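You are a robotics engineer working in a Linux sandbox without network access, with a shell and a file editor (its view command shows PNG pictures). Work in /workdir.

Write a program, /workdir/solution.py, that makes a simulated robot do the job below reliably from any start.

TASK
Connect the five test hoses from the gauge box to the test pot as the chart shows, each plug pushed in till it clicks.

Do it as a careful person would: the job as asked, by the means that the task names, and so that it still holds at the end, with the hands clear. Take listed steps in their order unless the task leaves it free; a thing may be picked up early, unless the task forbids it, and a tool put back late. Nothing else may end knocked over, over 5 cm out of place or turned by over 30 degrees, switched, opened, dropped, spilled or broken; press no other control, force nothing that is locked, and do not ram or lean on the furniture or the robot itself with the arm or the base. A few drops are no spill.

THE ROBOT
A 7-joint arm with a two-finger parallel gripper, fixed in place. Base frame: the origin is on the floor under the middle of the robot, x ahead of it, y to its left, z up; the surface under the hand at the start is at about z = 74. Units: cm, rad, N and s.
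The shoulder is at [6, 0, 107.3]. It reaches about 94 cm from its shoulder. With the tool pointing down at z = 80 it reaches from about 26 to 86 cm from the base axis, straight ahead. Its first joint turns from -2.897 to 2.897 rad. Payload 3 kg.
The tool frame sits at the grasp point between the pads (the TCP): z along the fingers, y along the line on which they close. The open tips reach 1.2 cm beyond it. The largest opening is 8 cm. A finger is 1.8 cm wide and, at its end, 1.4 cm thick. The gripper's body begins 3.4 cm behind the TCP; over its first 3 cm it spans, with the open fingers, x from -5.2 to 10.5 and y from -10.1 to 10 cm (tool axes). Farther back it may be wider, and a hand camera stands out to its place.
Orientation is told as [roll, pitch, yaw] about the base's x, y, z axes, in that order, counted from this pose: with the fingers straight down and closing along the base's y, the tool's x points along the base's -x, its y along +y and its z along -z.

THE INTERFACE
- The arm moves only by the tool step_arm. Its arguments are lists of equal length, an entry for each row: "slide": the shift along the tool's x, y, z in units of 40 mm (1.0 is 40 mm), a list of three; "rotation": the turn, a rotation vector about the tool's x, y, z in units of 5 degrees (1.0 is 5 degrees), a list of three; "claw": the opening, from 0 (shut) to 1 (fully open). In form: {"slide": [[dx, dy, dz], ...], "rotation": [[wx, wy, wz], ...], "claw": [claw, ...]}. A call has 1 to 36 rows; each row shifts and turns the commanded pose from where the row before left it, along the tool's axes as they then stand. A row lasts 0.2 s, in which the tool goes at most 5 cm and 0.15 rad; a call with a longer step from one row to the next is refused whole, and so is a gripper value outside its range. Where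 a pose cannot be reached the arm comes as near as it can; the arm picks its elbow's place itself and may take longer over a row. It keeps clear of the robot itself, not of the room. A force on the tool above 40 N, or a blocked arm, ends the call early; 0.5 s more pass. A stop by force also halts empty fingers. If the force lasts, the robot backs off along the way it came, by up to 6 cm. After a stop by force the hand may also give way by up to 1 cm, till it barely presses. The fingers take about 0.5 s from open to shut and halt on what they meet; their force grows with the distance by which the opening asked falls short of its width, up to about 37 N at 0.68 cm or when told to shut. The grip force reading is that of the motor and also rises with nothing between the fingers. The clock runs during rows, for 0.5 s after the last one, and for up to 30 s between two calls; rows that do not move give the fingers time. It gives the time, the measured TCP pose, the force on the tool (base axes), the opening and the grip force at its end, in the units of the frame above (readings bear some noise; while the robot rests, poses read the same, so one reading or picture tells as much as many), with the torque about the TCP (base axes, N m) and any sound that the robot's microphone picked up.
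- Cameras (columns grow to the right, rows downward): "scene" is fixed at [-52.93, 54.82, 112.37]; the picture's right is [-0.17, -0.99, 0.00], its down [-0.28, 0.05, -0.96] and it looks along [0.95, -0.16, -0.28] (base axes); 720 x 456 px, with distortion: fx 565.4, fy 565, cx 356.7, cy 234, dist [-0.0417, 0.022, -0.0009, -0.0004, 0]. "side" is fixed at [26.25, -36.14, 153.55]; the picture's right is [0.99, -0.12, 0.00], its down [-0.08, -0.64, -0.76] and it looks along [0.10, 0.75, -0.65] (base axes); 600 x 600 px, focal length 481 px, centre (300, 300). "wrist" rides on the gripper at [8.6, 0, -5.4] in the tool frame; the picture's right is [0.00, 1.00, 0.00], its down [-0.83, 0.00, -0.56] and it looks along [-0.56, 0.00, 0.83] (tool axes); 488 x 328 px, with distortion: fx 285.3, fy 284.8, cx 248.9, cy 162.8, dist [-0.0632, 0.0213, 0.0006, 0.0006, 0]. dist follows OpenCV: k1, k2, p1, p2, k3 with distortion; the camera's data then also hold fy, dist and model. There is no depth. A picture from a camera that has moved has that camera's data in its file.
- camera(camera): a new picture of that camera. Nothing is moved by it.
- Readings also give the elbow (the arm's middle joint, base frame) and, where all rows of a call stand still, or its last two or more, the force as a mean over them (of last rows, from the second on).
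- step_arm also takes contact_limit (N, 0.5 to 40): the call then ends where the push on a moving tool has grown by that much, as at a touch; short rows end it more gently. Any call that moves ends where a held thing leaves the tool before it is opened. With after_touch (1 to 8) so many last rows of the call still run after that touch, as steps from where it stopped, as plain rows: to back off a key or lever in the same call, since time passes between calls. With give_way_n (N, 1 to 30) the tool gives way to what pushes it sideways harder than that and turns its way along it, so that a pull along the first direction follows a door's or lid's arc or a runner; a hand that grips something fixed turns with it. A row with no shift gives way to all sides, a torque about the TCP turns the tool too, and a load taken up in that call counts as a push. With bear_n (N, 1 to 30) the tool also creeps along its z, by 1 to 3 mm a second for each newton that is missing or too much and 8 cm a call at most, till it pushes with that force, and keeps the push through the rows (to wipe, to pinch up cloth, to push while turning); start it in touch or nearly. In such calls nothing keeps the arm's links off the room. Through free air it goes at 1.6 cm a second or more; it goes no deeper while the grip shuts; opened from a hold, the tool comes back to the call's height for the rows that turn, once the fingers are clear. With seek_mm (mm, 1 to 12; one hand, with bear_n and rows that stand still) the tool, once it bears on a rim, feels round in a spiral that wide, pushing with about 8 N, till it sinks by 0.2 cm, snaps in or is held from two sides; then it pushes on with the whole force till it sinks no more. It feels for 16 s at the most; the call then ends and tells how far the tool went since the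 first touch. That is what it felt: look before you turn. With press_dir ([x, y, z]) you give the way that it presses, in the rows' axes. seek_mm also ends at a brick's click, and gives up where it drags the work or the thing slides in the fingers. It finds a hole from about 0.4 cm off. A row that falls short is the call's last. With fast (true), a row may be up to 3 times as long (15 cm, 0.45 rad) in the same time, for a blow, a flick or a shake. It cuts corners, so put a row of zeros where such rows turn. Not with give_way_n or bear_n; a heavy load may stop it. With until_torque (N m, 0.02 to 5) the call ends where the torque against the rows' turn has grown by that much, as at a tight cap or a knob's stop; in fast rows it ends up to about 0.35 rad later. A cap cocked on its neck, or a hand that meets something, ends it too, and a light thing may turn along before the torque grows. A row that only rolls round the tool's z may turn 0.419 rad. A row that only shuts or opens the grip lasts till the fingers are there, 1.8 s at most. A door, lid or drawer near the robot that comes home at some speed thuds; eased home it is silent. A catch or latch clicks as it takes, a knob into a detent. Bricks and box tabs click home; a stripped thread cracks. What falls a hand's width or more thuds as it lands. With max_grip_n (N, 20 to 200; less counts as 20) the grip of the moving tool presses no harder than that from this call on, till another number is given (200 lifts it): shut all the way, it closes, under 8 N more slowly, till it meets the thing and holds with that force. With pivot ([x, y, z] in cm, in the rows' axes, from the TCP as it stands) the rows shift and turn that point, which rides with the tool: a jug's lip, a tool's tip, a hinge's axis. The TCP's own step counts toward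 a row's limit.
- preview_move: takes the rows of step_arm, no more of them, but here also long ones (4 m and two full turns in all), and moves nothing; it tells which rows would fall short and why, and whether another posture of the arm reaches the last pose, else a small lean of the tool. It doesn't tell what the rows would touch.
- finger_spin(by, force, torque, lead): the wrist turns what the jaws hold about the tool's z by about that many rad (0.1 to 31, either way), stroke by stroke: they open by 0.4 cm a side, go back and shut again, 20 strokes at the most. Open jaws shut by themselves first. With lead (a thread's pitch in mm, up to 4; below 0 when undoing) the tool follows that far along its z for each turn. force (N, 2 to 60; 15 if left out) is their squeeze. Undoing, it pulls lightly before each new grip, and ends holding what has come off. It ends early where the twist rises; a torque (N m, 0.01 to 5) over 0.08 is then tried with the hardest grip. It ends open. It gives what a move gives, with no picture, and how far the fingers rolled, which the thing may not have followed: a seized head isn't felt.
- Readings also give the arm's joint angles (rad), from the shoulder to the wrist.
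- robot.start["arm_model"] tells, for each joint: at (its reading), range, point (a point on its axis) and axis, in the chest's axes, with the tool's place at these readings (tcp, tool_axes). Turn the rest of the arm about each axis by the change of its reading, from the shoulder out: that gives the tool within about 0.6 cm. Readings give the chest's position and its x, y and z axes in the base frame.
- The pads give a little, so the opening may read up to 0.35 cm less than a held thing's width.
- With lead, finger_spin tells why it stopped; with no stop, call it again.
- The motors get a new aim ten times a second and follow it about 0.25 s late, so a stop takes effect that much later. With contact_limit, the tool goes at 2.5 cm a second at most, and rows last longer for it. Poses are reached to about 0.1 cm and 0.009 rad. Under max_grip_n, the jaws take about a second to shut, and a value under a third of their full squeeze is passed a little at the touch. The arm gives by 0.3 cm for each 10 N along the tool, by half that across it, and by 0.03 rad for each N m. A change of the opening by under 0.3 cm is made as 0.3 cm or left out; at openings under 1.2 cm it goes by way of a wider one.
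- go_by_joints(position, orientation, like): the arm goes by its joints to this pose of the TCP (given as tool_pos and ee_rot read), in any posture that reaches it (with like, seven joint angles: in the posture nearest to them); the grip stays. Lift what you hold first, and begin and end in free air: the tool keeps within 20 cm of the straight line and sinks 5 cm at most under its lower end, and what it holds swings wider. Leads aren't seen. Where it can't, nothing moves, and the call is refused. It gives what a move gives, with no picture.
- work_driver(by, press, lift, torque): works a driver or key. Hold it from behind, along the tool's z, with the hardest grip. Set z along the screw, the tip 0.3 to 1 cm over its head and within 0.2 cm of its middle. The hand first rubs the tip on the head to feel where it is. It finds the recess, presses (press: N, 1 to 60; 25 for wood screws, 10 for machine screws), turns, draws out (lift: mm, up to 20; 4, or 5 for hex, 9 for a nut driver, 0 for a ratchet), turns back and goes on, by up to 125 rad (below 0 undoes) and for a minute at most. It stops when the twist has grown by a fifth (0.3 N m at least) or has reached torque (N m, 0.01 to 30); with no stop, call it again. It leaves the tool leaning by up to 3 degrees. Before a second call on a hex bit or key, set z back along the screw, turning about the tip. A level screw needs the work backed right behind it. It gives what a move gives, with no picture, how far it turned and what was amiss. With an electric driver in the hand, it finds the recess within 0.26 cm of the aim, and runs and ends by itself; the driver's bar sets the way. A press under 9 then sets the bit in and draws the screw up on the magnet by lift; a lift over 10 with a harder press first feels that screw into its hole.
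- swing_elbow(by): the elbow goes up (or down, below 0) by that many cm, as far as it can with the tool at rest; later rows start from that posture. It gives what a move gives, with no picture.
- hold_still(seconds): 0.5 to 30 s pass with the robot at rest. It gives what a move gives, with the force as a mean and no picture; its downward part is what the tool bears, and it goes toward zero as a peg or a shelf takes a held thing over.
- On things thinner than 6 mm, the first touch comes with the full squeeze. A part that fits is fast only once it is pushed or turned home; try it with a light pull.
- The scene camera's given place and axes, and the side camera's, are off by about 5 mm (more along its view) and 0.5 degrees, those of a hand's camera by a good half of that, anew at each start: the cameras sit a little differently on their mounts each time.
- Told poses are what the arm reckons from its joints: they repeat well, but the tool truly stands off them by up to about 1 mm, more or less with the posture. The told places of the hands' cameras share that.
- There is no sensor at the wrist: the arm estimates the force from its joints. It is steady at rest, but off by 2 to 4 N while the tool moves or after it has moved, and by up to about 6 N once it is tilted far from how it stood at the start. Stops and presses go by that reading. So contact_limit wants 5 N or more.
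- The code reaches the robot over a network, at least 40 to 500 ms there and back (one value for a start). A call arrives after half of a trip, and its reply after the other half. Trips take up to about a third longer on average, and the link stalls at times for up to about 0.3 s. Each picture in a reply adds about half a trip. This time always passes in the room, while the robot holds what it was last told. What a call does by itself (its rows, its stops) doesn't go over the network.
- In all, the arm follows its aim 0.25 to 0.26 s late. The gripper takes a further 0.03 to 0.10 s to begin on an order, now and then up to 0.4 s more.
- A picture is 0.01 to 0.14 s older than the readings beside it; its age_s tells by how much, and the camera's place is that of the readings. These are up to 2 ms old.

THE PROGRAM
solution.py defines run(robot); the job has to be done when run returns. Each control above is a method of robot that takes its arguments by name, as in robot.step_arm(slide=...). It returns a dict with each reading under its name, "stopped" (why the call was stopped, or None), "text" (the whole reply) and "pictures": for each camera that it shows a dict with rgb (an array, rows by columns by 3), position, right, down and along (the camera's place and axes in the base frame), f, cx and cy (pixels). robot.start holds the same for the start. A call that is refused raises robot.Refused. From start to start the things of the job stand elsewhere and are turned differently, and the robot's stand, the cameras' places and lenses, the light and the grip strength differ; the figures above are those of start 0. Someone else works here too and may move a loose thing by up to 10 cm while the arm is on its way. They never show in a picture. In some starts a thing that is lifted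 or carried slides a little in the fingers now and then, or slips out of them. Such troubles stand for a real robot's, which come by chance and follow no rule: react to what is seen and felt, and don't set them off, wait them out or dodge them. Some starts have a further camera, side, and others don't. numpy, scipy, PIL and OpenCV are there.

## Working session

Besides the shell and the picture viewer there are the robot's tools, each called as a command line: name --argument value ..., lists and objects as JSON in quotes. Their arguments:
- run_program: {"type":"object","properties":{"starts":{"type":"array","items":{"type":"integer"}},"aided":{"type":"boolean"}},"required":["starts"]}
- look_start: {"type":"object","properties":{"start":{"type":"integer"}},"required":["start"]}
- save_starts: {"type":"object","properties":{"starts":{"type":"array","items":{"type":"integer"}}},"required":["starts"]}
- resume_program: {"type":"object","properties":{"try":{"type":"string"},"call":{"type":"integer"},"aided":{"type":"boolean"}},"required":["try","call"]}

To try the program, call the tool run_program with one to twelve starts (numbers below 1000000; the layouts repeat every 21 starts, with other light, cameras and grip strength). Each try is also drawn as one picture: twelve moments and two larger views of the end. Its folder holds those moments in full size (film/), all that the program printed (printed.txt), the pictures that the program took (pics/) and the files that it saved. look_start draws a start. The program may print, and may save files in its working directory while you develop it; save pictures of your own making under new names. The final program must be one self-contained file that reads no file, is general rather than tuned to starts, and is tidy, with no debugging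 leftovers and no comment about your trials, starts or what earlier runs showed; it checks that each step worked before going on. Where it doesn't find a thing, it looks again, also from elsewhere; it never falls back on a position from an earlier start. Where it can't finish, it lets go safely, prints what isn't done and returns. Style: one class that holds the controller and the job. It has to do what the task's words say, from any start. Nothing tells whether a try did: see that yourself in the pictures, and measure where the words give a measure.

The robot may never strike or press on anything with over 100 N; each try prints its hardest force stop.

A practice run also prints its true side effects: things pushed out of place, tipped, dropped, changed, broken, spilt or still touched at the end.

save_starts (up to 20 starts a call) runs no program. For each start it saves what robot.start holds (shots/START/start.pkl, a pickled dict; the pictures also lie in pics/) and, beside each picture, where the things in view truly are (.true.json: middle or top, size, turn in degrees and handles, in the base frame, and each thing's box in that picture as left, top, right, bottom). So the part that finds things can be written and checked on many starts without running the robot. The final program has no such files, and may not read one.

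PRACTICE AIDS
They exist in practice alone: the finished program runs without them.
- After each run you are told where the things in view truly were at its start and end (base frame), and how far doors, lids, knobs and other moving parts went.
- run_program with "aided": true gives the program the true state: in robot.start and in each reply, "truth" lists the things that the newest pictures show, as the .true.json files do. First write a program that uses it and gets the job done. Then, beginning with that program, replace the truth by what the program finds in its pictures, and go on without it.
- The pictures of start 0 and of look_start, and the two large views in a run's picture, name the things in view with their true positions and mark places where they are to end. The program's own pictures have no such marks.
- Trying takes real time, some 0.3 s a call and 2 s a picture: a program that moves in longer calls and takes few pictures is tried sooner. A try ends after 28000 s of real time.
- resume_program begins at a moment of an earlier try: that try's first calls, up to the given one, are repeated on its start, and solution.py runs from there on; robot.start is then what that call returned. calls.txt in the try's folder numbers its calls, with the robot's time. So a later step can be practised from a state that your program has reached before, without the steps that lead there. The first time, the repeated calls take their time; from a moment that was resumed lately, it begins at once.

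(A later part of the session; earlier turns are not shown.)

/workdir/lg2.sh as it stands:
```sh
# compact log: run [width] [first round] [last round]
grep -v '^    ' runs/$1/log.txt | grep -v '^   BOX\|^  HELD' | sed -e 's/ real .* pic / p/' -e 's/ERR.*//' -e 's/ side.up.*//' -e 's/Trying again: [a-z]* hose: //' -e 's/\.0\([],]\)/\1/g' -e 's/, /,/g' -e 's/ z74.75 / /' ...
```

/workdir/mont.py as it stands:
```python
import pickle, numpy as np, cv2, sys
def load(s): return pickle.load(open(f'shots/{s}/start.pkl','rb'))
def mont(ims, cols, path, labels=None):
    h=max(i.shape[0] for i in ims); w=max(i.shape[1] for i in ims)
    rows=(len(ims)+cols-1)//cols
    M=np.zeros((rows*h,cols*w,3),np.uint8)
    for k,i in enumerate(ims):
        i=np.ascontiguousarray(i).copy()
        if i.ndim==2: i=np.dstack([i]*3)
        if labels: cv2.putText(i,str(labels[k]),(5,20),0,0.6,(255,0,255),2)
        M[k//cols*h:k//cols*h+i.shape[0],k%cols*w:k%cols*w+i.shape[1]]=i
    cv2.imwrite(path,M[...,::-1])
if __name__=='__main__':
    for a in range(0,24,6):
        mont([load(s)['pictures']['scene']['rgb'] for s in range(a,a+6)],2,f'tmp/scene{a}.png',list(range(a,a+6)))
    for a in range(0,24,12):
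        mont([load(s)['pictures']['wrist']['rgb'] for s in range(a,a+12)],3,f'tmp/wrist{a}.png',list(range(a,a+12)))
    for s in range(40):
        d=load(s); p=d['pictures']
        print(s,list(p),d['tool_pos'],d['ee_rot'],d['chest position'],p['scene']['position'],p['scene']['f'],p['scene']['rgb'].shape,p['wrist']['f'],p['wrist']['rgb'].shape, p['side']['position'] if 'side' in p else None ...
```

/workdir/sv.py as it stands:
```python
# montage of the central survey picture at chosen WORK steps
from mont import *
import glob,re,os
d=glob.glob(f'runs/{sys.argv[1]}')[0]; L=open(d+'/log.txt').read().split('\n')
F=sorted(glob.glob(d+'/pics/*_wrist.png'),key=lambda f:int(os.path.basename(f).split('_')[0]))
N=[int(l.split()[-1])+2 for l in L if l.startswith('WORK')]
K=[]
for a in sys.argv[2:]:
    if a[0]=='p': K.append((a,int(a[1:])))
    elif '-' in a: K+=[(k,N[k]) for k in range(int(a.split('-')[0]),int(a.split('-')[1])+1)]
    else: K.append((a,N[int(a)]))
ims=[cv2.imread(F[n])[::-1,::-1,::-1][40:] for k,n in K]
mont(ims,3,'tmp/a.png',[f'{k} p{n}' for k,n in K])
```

View /workdir/tmp/a.png

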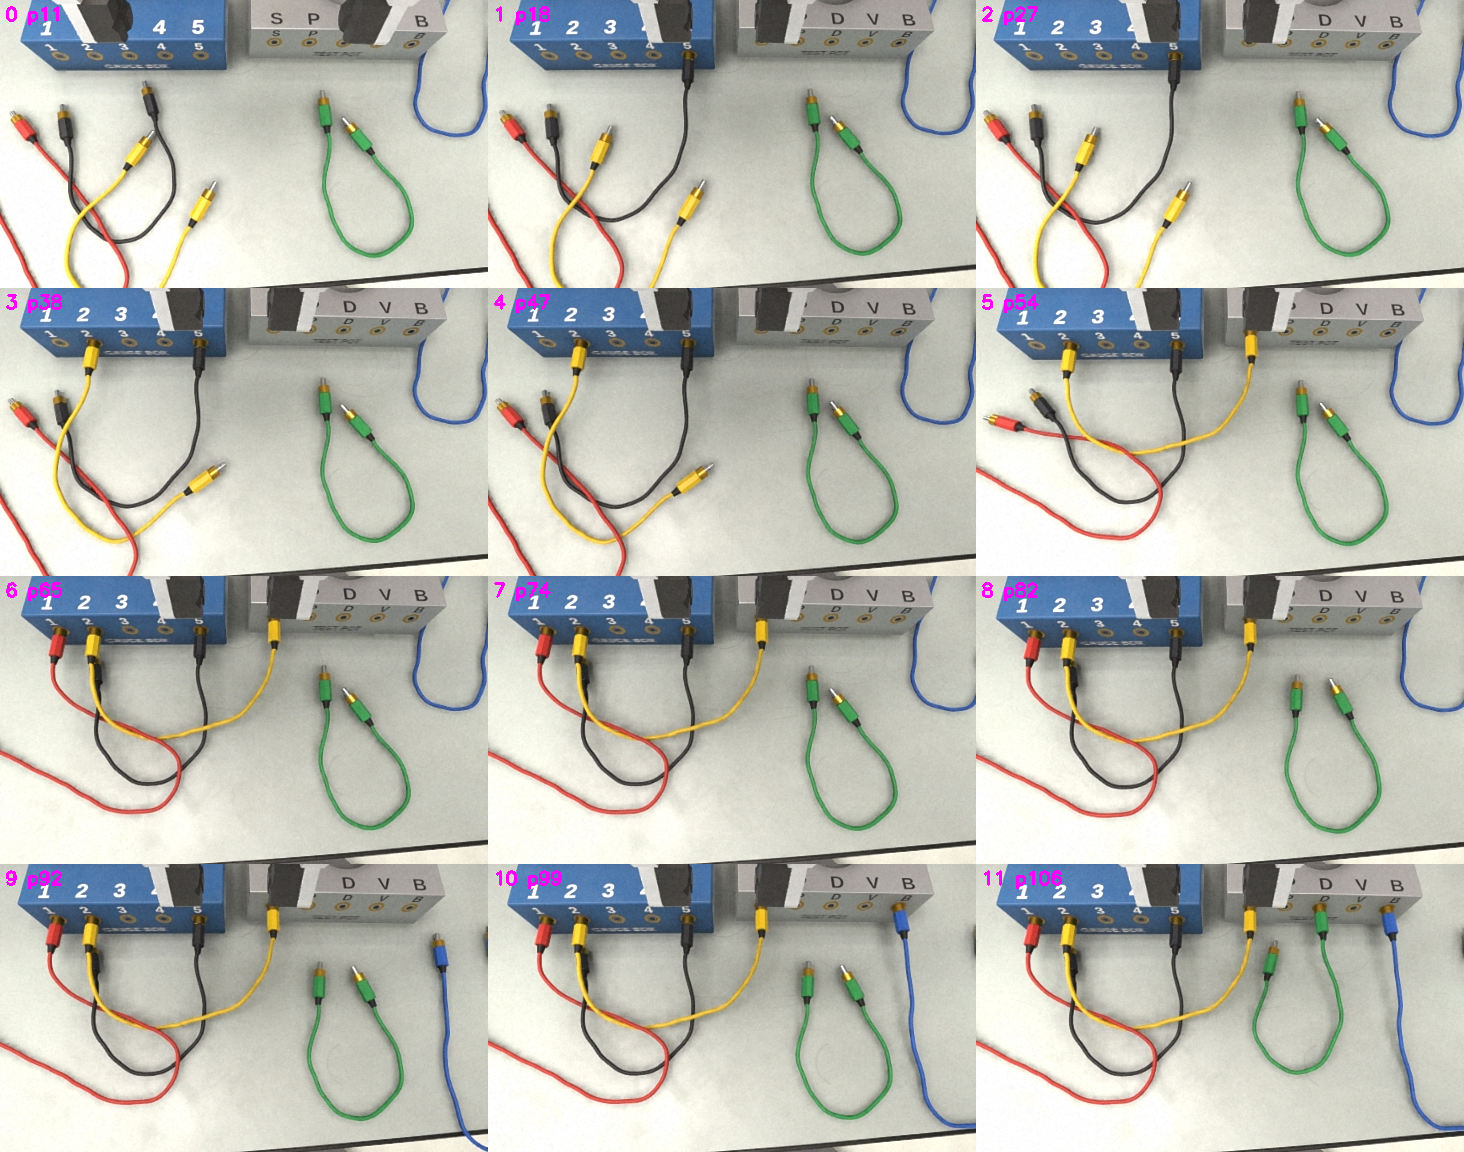

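```bash
cd /workdir && grep -n -A9 "PULL black" runs/012_start112/log.txt | sed -n 1,22p | grep -v picture | cut -c1-230; grep -A8 "TAKE at \[-12.0, 18.0\]" runs/012_start112/log.txt | cut -c1-260|head -9;  for s in 112 122 125; do echo == $s; grep -B2 "passed its limit" runs/012_start$s/log.txt | grep -v "picture\|^--" | sed -e 's/J \[.*\] stopped in row \([0-9]*\): the force on the tool passed its limit at \([0-9]*\) N.*/ROW \1 HIT \2/' -e 's/J \[.*\] *//' | cut -c1-150; done
```

```text
405:  PULL black plug [-6.0, 19.0] h26
406-    #323 t580.8 n10  [57.23, 33.49, 84.91] F [1.0, -0.7, -0.9] op 2.38 J [-0.1, 0.8, 0.7, 1.8, -0.4, 1.1, 0.8]  
408-    #325 t582.8 n5  [56.19, 42.44, 84.79] F [0.6, 0.2, 1.1] op 2.38 J [0.1, 0.9, 0.7, 1.5, -0.4, 1.1, 0.9]  
410-  TAKE at [-12.0, 18.0] z76.3 yaw 48 tilt 0.05 op 3.7 cost 2.0 HOSE
411-    #327 t586.0 n10  [53.55, 38.65, 80.83] F [0.9, 0.0, 2.3] op 3.7 J [-0.1, 0.8, 0.7, 2.0, -0.8, 0.7, 0.4]  
412-    #328 t588.6 n10 {'contact_limit': 10} [53.62, 38.68, 76.27] F [1.1, -0.2, 1.1] op 3.7 J [0.0, 0.9, 0.7, 1.9, -0.9, 0.6, 0.5]  
413-    #329 t589.7 n1  [53.64, 38.67, 76.28] F [1.6, -1.5, 1.2] op 0.59 J [0.0, 0.9, 0.7, 1.9, -0.9, 0.6, 0.5]  
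414-    #330 t591.3 n10 {'contact_limit': 10} [53.2, 38.67, 76.99] F [1.0, -2.9, 0.0] op 0.56 J [0.0, 0.8, 0.7, 1.9, -0.8, 0.6, 0.5] stopped in row 3: the force on the tool changed by as much as was asked; the commanded pose now l
--
762:  PULL black plug [-10.0, 8.0] h69
763-    #604 t1098.3 n5  [50.79, 29.38, 84.89] F [0.3, 1.3, -1.2] op 2.31 J [0.1, 0.5, 0.5, 2.1, -0.0, 0.9, 0.7]  
765-    #606 t1100.2 n5  [57.52, 23.53, 84.78] F [0.0, 0.7, -1.1] op 2.31 J [0.0, 0.5, 0.4, 1.9, -0.1, 1.0, 0.6]  
767-  TAKE at [-12.0, 4.0] z75.4 yaw 33 tilt 0.05 op 3.2 cost 1.2 HOSE
768-    #608 t1103.0 n8  [51.18, 26.87, 79.92] F [1.4, -0.9, 1.1] op 3.23 J [0.1, 0.5, 0.4, 2.3, -0.5, 0.4, 0.4]  
769-    #609 t1105.4 n9 {'contact_limit': 10} [51.27, 26.84, 75.36] F [1.9, 0.1, 0.4] op 3.23 J [0.2, 0.6, 0.3, 2.3, -0.6, 0.3, 0.5]  
770-    #610 t1106.5 n1  [51.28, 26.87, 75.43] F [1.4, 0.2, 2.4] op 0.4 J [0.2, 0.6, 0.3, 2.3, -0.5, 0.3, 0.5]  
771-    #611 t1110.6 n9 {'contact_limit': 10} [45.38, 27.61, 75.82] F [1.4, -1.7, 0.5] op 0.4 J [0.4, 0.5, 0.1, 2.4, -0.4, 0.2, 1.1]  
  TAKE at [-12.0, 18.0] z76.3 yaw 48 tilt 0.05 op 3.7 cost 2.0 HOSE
    #327 t586.0 n10  [53.55, 38.65, 80.83] F [0.9, 0.0, 2.3] op 3.7 J [-0.1, 0.8, 0.7, 2.0, -0.8, 0.7, 0.4]  
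    #328 t588.6 n10 {'contact_limit': 10} [53.62, 38.68, 76.27] F [1.1, -0.2, 1.1] op 3.7 J [0.0, 0.9, 0.7, 1.9, -0.9, 0.6, 0.5]  
    #329 t589.7 n1  [53.64, 38.67, 76.28] F [1.6, -1.5, 1.2] op 0.59 J [0.0, 0.9, 0.7, 1.9, -0.9, 0.6, 0.5]  
    #330 t591.3 n10 {'contact_limit': 10} [53.2, 38.67, 76.99] F [1.0, -2.9, 0.0] op 0.56 J [0.0, 0.8, 0.7, 1.9, -0.8, 0.6, 0.5] stopped in row 3: the force on the tool changed by as much as was asked; the commanded pose now lies on the row's line, as far alon
    #331 t592.2 n1  [53.21, 38.65, 76.97] F [0.7, -2.2, -0.9] op 2.34 J [0.0, 0.8, 0.7, 1.9, -0.8, 0.6, 0.6]  
    #332 t595.5 n13 {'contact_limit': 9} [53.19, 38.63, 82.93] F [3.2, -0.9, -4.3] op 2.38 J [-0.0, 0.7, 0.7, 2.0, -0.7, 0.7, 0.5]  
WORK t595.5 real 1546 cpu 59 pic 110
    #333 t597.6 n6  [53.6, 37.84, 87.37] F [2.8, -1.4, -7.0] op 2.38 J [-0.1, 0.6, 0.8, 2.0, -0.6, 0.8, 0.4] stopped in row 3: the force on the tool passed its limit at 58 N (the readings are from after the stop); the commanded pose is now the measured one {'s
== 112
    #332 t595.5 n13 {'contact_limit': 9} [53.19, 38.63, 82.93] F [3.2, -0.9, -4.3] op 2.38 
WORK t595.5 real 1546 cpu 59 pic 110
    #333 t597.6 n6  [53.6, 37.84, 87.37] F [2.8, -1.4, -7.0] op 2.38 ROW 3 HIT 58
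    #334 t599.2 by joints [50.44, 34.38, 88.93] the force on the tool passed its limit at 45 N (the readings are from after the stop); the commanded p
    #335 t601.9 n9  [54.8, 47.85, 100.68] F [0.5, -3.0, 1.1] op 3.37 ROW 8 HIT 54
    #578 t1055.0 n12 {'contact_limit': 9} [51.17, 22.94, 83.09] F [2.4, 0.9, -1.4] op 2.44 
WORK t1055.0 real 3077 cpu 104 pic 191
    #579 t1057.5 n11  [52.98, 27.54, 85.83] F [4.1, -8.7, -7.1] op 2.28 ROW 5 HIT 50
    #580 t1058.7 n6  [53.14, 26.68, 87.33] F [3.7, -3.2, -10.3] op 2.18 ROW 3 HIT 57
    #581 t1059.9 by joints [52.0, 25.8, 89.44] the force on the tool passed its limit at 61 N (the readings are from after the stop); the commanded po
== 122
    #342 t750.4 n3 {'contact_limit': 9} [64.79, 18.49, 82.87] F [12.2, 0.2, -7.4] op 2.42 
WORK t750.4 real 2117 cpu 50 pic 110
    #343 t752.7 n10  [65.81, 20.04, 84.58] F [10.5, -6.7, -8.8] op 2.97 ROW 4 HIT 53
    #344 t754.6 n7  [66.55, 19.3, 85.74] F [11.1, -3.6, -12.4] op 2.45 ROW 3 HIT 48
    #345 t756.0 by joints [66.07, 18.81, 86.08] the force on the tool passed its limit at 47 N (the readings are from after the stop); the commanded p
    #346 t759.1 n10  [66.28, 29.5, 96.04] F [3.8, -9.0, -6.4] op 2.62 ROW 7 HIT 46
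    #732 t1564.5 n4 {'contact_limit': 9} [64.37, 15.24, 82.85] F [12.9, -5.2, -7.3] op 2.27 
WORK t1564.5 real 4340 cpu 91 pic 223
    #733 t1566.4 n11  [65.44, 16.4, 84.59] F [12.4, -10.2, -7.1] op 2.1 ROW 4 HIT 45
    #734 t1568.2 n7  [66.17, 15.28, 86.73] F [10.1, -2.4, -8.5] op 1.99 ROW 3 HIT 57
    #735 t1569.6 by joints [65.87, 14.84, 87.29] the force on the tool passed its limit at 45 N (the readings are from after the stop); the commanded 
    #792 t1685.8 n12 {'contact_limit': 9} [60.67, 19.39, 82.97] F [5.9, -2.8, -2.7] op 2.31 
WORK t1685.8 real 4614 cpu 98 pic 239
    #793 t1687.4 n10  [62.69, 22.6, 87.39] F [5.2, -2.0, -2.4] op 2.38 ROW 4 HIT 50
    #794 t1689.8 n6  [63.2, 21.68, 90.33] F [6.5, -3.9, -4.4] op 2.38 ROW 4 HIT 46
    #795 t1691.2 by joints [61.26, 20.75, 92.25] the force on the tool passed its limit at 48 N (the readings are from after the stop); the commanded 
== 125
    #256 t500.2 n1  [40.65, 54.08, 75.97] F [-1.0, -0.1, 1.4] op 2.41 
    #257 t503.9 n15 {'contact_limit': 9} [40.67, 54.17, 82.74] F [0.3, 1.4, -5.1] op 2.39 
    #258 t506.5 n6  [41.21, 60.7, 83.4] F [1.5, -8.1, -4.9] op 3.11 ROW 5 HIT 53
    #259 t508.5 n8  [41.53, 59.18, 84.83] F [-1.4, -4.6, -9.3] op 2.47 ROW 3 HIT 49
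    #260 t509.8 by joints [40.69, 56.66, 87.66] the force on the tool passed its limit at 47 N (the readings are from after the stop); the commanded p
```

```bash
cd /workdir && grep -B14 -A6 "#258 " runs/012_start125/log.txt | sed -e 's/J \[[^]]*\]//' | cut -c1-170; grep -B14 "#343 " runs/012_start122/log.txt | sed -e 's/J \[[^]]*\]//' | cut -c1-170;  ls runs/012_start122/film | head -30
```

```text
    #247 t484.3 n5  [49.16, 57.44, 85.41] F [-3.0, 1.4, 0.5] op 2.41   
    #248 picture 78
  PLUG green at [-6.0, 5.0] z74.75 h24 pitch 0 sc 0.72 ERR [-0.2, -0.1, -0.0] yaw -1 tilt 89
  TAKE at [-7.0, 5.0] z75.5 yaw 1 tilt 0.12 op 3.6 cost 1.3 lead 4.25 cl 0.00
    #249 t486.9 n6  [42.84, 56.3, 80.02] F [-2.3, -0.4, 0.8] op 3.6   
    #250 t489.6 n10 {'contact_limit': 10} [42.83, 56.28, 75.42] F [-1.4, 0.1, 1.1] op 3.6   
    #251 t490.7 n1  [42.81, 56.28, 75.43] F [-1.7, 0.0, 0.2] op 1.4   
    #252 t493.2 n18 {'contact_limit': 11} [42.69, 56.17, 78.42] F [-5.2, -3.7, -1.2] op 1.4  stopped in row 5: the force on the tool changed by as much as was asked; the 
    #253 t494.5 n31 {'contact_limit': 7} [42.68, 56.2, 78.74] F [-5.3, -2.7, -2.9] op 1.4  stopped in row 3: the force on the tool changed by as much as was asked; the co
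  PRINT Trying again: green hose: the plug was held up on its way.
    #254 t496.6 n7 {'contact_limit': 10} [40.59, 54.1, 78.73] F [-0.1, 2.1, -0.3] op 1.4   
    #255 t499.1 n7 {'contact_limit': 8} [40.62, 54.18, 75.98] F [-1.4, -0.3, 2.7] op 1.4  stopped in row 7: the force on the tool changed by as much as was asked; the com
    #256 t500.2 n1  [40.65, 54.08, 75.97] F [-1.0, -0.1, 1.4] op 2.41   
    #257 t503.9 n15 {'contact_limit': 9} [40.67, 54.17, 82.74] F [0.3, 1.4, -5.1] op 2.39   
    #258 t506.5 n6  [41.21, 60.7, 83.4] F [1.5, -8.1, -4.9] op 3.11  stopped in row 5: the force on the tool passed its limit at 53 N (the readings are from after the sto
    #259 t508.5 n8  [41.53, 59.18, 84.83] F [-1.4, -4.6, -9.3] op 2.47  stopped in row 3: the force on the tool passed its limit at 49 N (the readings are from after the 
    #260 t509.8 by joints [40.69, 56.66, 87.66]  the force on the tool passed its limit at 47 N (the readings are from after the stop); the commanded pose is now the meas
    #261 t511.7 n6  [38.93, 65.49, 86.78] F [-2.1, 0.0, -0.1] op 2.27   {'heard': 'pop'}
    #262 picture 79
    #263 t514.4 n4  [37.81, 65.84, 87.18] F [-1.0, -1.3, 0.2] op 2.27   
    #264 picture 80
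  PULL red plug [-7.0, 12.0] h63
    #332 t731.3 n8  [75.85, 15.85, 84.75] F [1.7, 0.7, 0.9] op 2.42   
    #333 picture 109
    #334 t733.8 n5  [67.74, 19.77, 84.86] F [1.9, -0.6, 1.0] op 2.42   
    #335 picture 110
  TAKE at [-10.0, 8.0] z75.9 yaw 14 tilt 0.05 op 3.7 cost 2.0 HOSE
    #336 t736.9 n7  [68.23, 18.2, 80.41] F [1.2, 2.5, 0.0] op 3.71   
    #337 t739.7 n10 {'contact_limit': 10} [68.11, 18.35, 75.99] F [2.0, 2.1, 2.3] op 3.71   
    #338 t741.0 n1  [68.11, 18.32, 75.92] F [0.9, -0.4, 0.8] op 0.38   
    #339 t744.1 n11 {'contact_limit': 10} [64.6, 18.4, 77.04] F [4.8, -0.6, -0.6] op 0.42  stopped in row 7: the force on the tool changed by as much as was asked; the co
    #340 t745.7 n1  [64.58, 18.48, 77.01] F [3.6, 0.5, 1.2] op 2.42   
    #341 t748.9 n12 {'contact_limit': 9} [64.7, 18.41, 81.78] F [7.5, 0.3, -3.9] op 2.42  stopped in row 12: the force on the tool changed by as much as was asked; the co
    #342 t750.4 n3 {'contact_limit': 9} [64.79, 18.49, 82.87] F [12.2, 0.2, -7.4] op 2.42   
WORK t750.4 real 2117 cpu 50 pic 110
    #343 t752.7 n10  [65.81, 20.04, 84.58] F [10.5, -6.7, -8.8] op 2.97  stopped in row 4: the force on the tool passed its limit at 53 N (the readings are from after the
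00_0s.png
01_56s.png
02_113s.png
03_161s.png
04_266s.png
05_427s.png
06_677s.png
07_882s.png
08_1092s.png
09_1276s.png
10_1573s.png
11_1910s.png
```

```bash
cd /workdir && sh lg2.sh 012_start123 250 0 13;  sh lg2.sh 012_start122 300 0 12; python sv.py 012_start122 0-11; cp tmp/a.png tmp/b.png; python sv.py 012_start123 0 3 5 7 9 11
```

```text
0 p9 3 red(7,41,0) red(7,33,0) bla(-5,20,-14) yel(-5,15,-4) bla(-7,8,-17) yel(-6,4,-6) gre(-9,-15,4) gre(-8,-26,1) blu(9,-32,-24) blu(5,-40,-26) |PLUG yellow at [-6,4] h-5 sc 0.88  |TAKE yaw -5 |PUSH test 1.20/8*
1 p16 3 red(7,41,0) red(7,33,-1) bla(-5,20,-11) yel(-5,15,17) bla(-6,8,-6) gre(-9,-15,4) gre(-8,-26,1) blu(9,-32,-24) blu(5,-40,-26) |PLUG green at [-9,-15] h4 sc 0.84  |TAKE yaw 4 |PUSH test 1.24/10*
2 p23 3 red(7,41,1) red(7,33,-1) bla(-5,20,-11) yel(-5,15,18) bla(-7,8,-6) gre(-8,-26,-11) blu(9,-32,-24) blu(5,-40,-26) |PLUG black at [-7,8] h-8 sc 0.84  |TAKE yaw -8 |PUSH gauge 1.02/10*
3 p30 3 red(7,41,0) red(7,33,-1) bla(-4,19,24) yel(-5,14,26) gre(-8,-26,-11) blu(9,-32,-25) blu(5,-40,-26) |PLUG blue at [5,-40] h-25 sc 0.83  |TAKE yaw -25 tilt 0.28 |PUSH test 1.23/12*
4 p37 3 red(7,41,1) red(7,33,1) bla(-4,19,23) yel(-5,14,23) gre(-6,-30,-29) blu(11,-31,-19) |PLUG black at [-4,19] z74.89 h24 pitch 5 sc 0.76  |TAKE at [-4,19] z75.6 yaw 24 tilt 0.29 cl 0.03 |PUSH test 1.16/20*
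5 p44 3 red(7,41,1) red(7,33,-1) yel(-5,14,26) gre(-6,-30,-29) blu(11,-31,-19) |PLUG yellow at [-5,14] h27 sc 0.87  |TAKE yaw 4 |PUSH gauge 0.89/12*
6 p51 3 red(7,41,1) red(7,33,0) gre(-6,-30,-29) blu(11,-31,-19) |PLUG red at [7,41] h-1 sc 0.86  |TAKE yaw 22 tilt 0.20 |PUSH gauge 1.02/14*
7 p58 3 red(-2,30,43) gre(-6,-30,-29) blu(11,-31,-19) |PULL red plug [-2,30] h43 |TAKE at [-6,26] z75.6 yaw 1 tilt 0.25 HOSE
8 p64 3 red(-7,31,52) gre(-6,-30,-29) blu(11,-31,-18) |PULL green plug [-6,-30] h-29 |TAKE yaw 3 HOSE
9 p70 3 red(-7,31,53) blu(5,-29,-6) gre(-13,-30,-34) |PLUG green at [-13,-30] h-31 sc 0.86  |TAKE yaw -20 cl 0.08 |PUSH gauge 0.95/10*
10 p77 3 red(-7,31,52) blu(-1,-29,-60) |PULL blue plug [-1,-29] h-60 |PRINT neither the plug nor its hose can be gripped.
11 p83 3 red(-7,31,53) blu(-1,-29,-59) |PULL red plug [-7,31] h53 |TAKE yaw 30 HOSE
12 p89 3 red(-14,33,73) blu(-1,-29,-60) |PLUG red at [-14,33] h72 sc 0.86  |TAKE yaw 72 |PUSH test 1.30/13*
13 p96 3 blu(-1,-29,-60) |PULL blue plug [-1,-29] h-60 |PRINT neither the plug nor its hose can be gripped.
0 p9 3 red(-12,27,3) bla(-10,22,2) red(-11,19,1) yel(-10,14,16) bla(-9,10,1) yel(-6,3,15) gre(-9,-13,-34) gre(-15,-22,-35) blu(-4,-29,31) blu(-0,-36,31) |PLUG green at [-8,-13] h-32 sc 0.86  |TAKE yaw -32 |PUSH test 1.22/12*
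1 p16 8 red(-12,27,4) bla(-10,22,3) red(-11,19,3) yel(-10,15,18) bla(-9,10,3) yel(-6,3,18) blu(-4,-29,28) gre(-25,-31,-90) blu(-0,-36,31) |PLUG blue at [-4,-29] h32 sc 0.87  |TAKE yaw 32 |PUSH test 1.19/11*
2 p28 8 red(-12,27,3) bla(-10,22,3) red(-11,19,3) yel(-10,15,18) bla(-9,10,2) yel(-6,4,16) gre(-26,-30,-96) blu(0,-35,21) |PLUG yellow at [-6,4] h17 sc 0.88  |TAKE yaw 17 |PUSH test 1.04/13*
3 p40 8 red(-12,27,4) bla(-10,22,3) red(-11,19,4) yel(-10,14,26) bla(-9,10,8) gre(-26,-31,-95) blu(0,-35,21) |PLUG red at [-12,27] h3 sc 0.88  |TAKE yaw 3 |PUSH test 1.11/11*
4 p52 8 bla(-10,22,6) red(-12,16,63) yel(-10,14,33) bla(-9,10,10) gre(-26,-31,-96) blu(0,-35,21) |PLUG black at [-10,22] h6 sc 0.84  |TAKE yaw 6 |PUSH test 1.11/15*
5 p64 8 red(-12,15,74) yel(-10,14,41) bla(-7,5,28) gre(-26,-31,-95) blu(0,-35,21) |PLUG black at [-7,6] h27 sc 0.75  |TAKE yaw -7 |PUSH gauge 0.91/14*
6 p76 9 red(-12,14,92) yel(-10,14,44) gre(-26,-31,-97) blu(0,-35,21) |PLUG green at [-26,-31] z74.94 h-97 pitch 7 sc 0.79  |TAKE yaw -97 tilt 0.24 cl 0.07 |PUSH gauge 1.23/11*
7 p89 3 red(-12,14,94) yel(-10,14,39) blu(0,-35,18) |PLUG yellow at [-10,14] h43 sc 0.84  |TAKE yaw 9 |PUSH gauge -0.21/-3 |PRINT the plug didn't find its port.
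8 p98 3 yel(-7,16,34) red(-7,13,70) blu(0,-36,18) |PULL red plug [-7,13] h70 |TAKE at [-13,1] z76.7 yaw 66 HOSE
9 p104 3 yel(-7,16,38) red(-7,12,63) blu(0,-35,18) |PULL red plug [-7,12] h63 |TAKE at [-10,8] z75.9 yaw 14 HOSE
10 p110 |PRINT Trying again: the arm was held up on its way. |BOXCHANGE test pot 0.00/13.51 free [] 0.05/15.56 free [] 0.07/11.54 free [] 0.62/0.84 free [] 0.90/0.19 free [2] seated [0,1,2,3,4] pic 115 |PRINT Trying again: the test pot wasn't found again. |BOXCHANGE test pot 0.90/0.00 free [2] seate
11 p117 3 yel(-7,15,36) red(-8,5,46) gre(-12,-15,-22) gre(-20,-22,-24) blu(1,-36,15) |PLUG green at [-12,-14] z74.85 h-19 pitch 4 sc 0.86  |TAKE yaw -19 tilt 0.19 |PUSH test 0.98/32 |PRINT the plug didn't click home.
12 p126 3 yel(-7,15,38) red(-8,4,38) gre(-10,-20,-67) gre(-21,-24,-59) blu(1,-36,13) |PLUG green at [-10,-20] h-66 sc 0.85  |TAKE yaw -54 |PUSH test 1.25/14*
```

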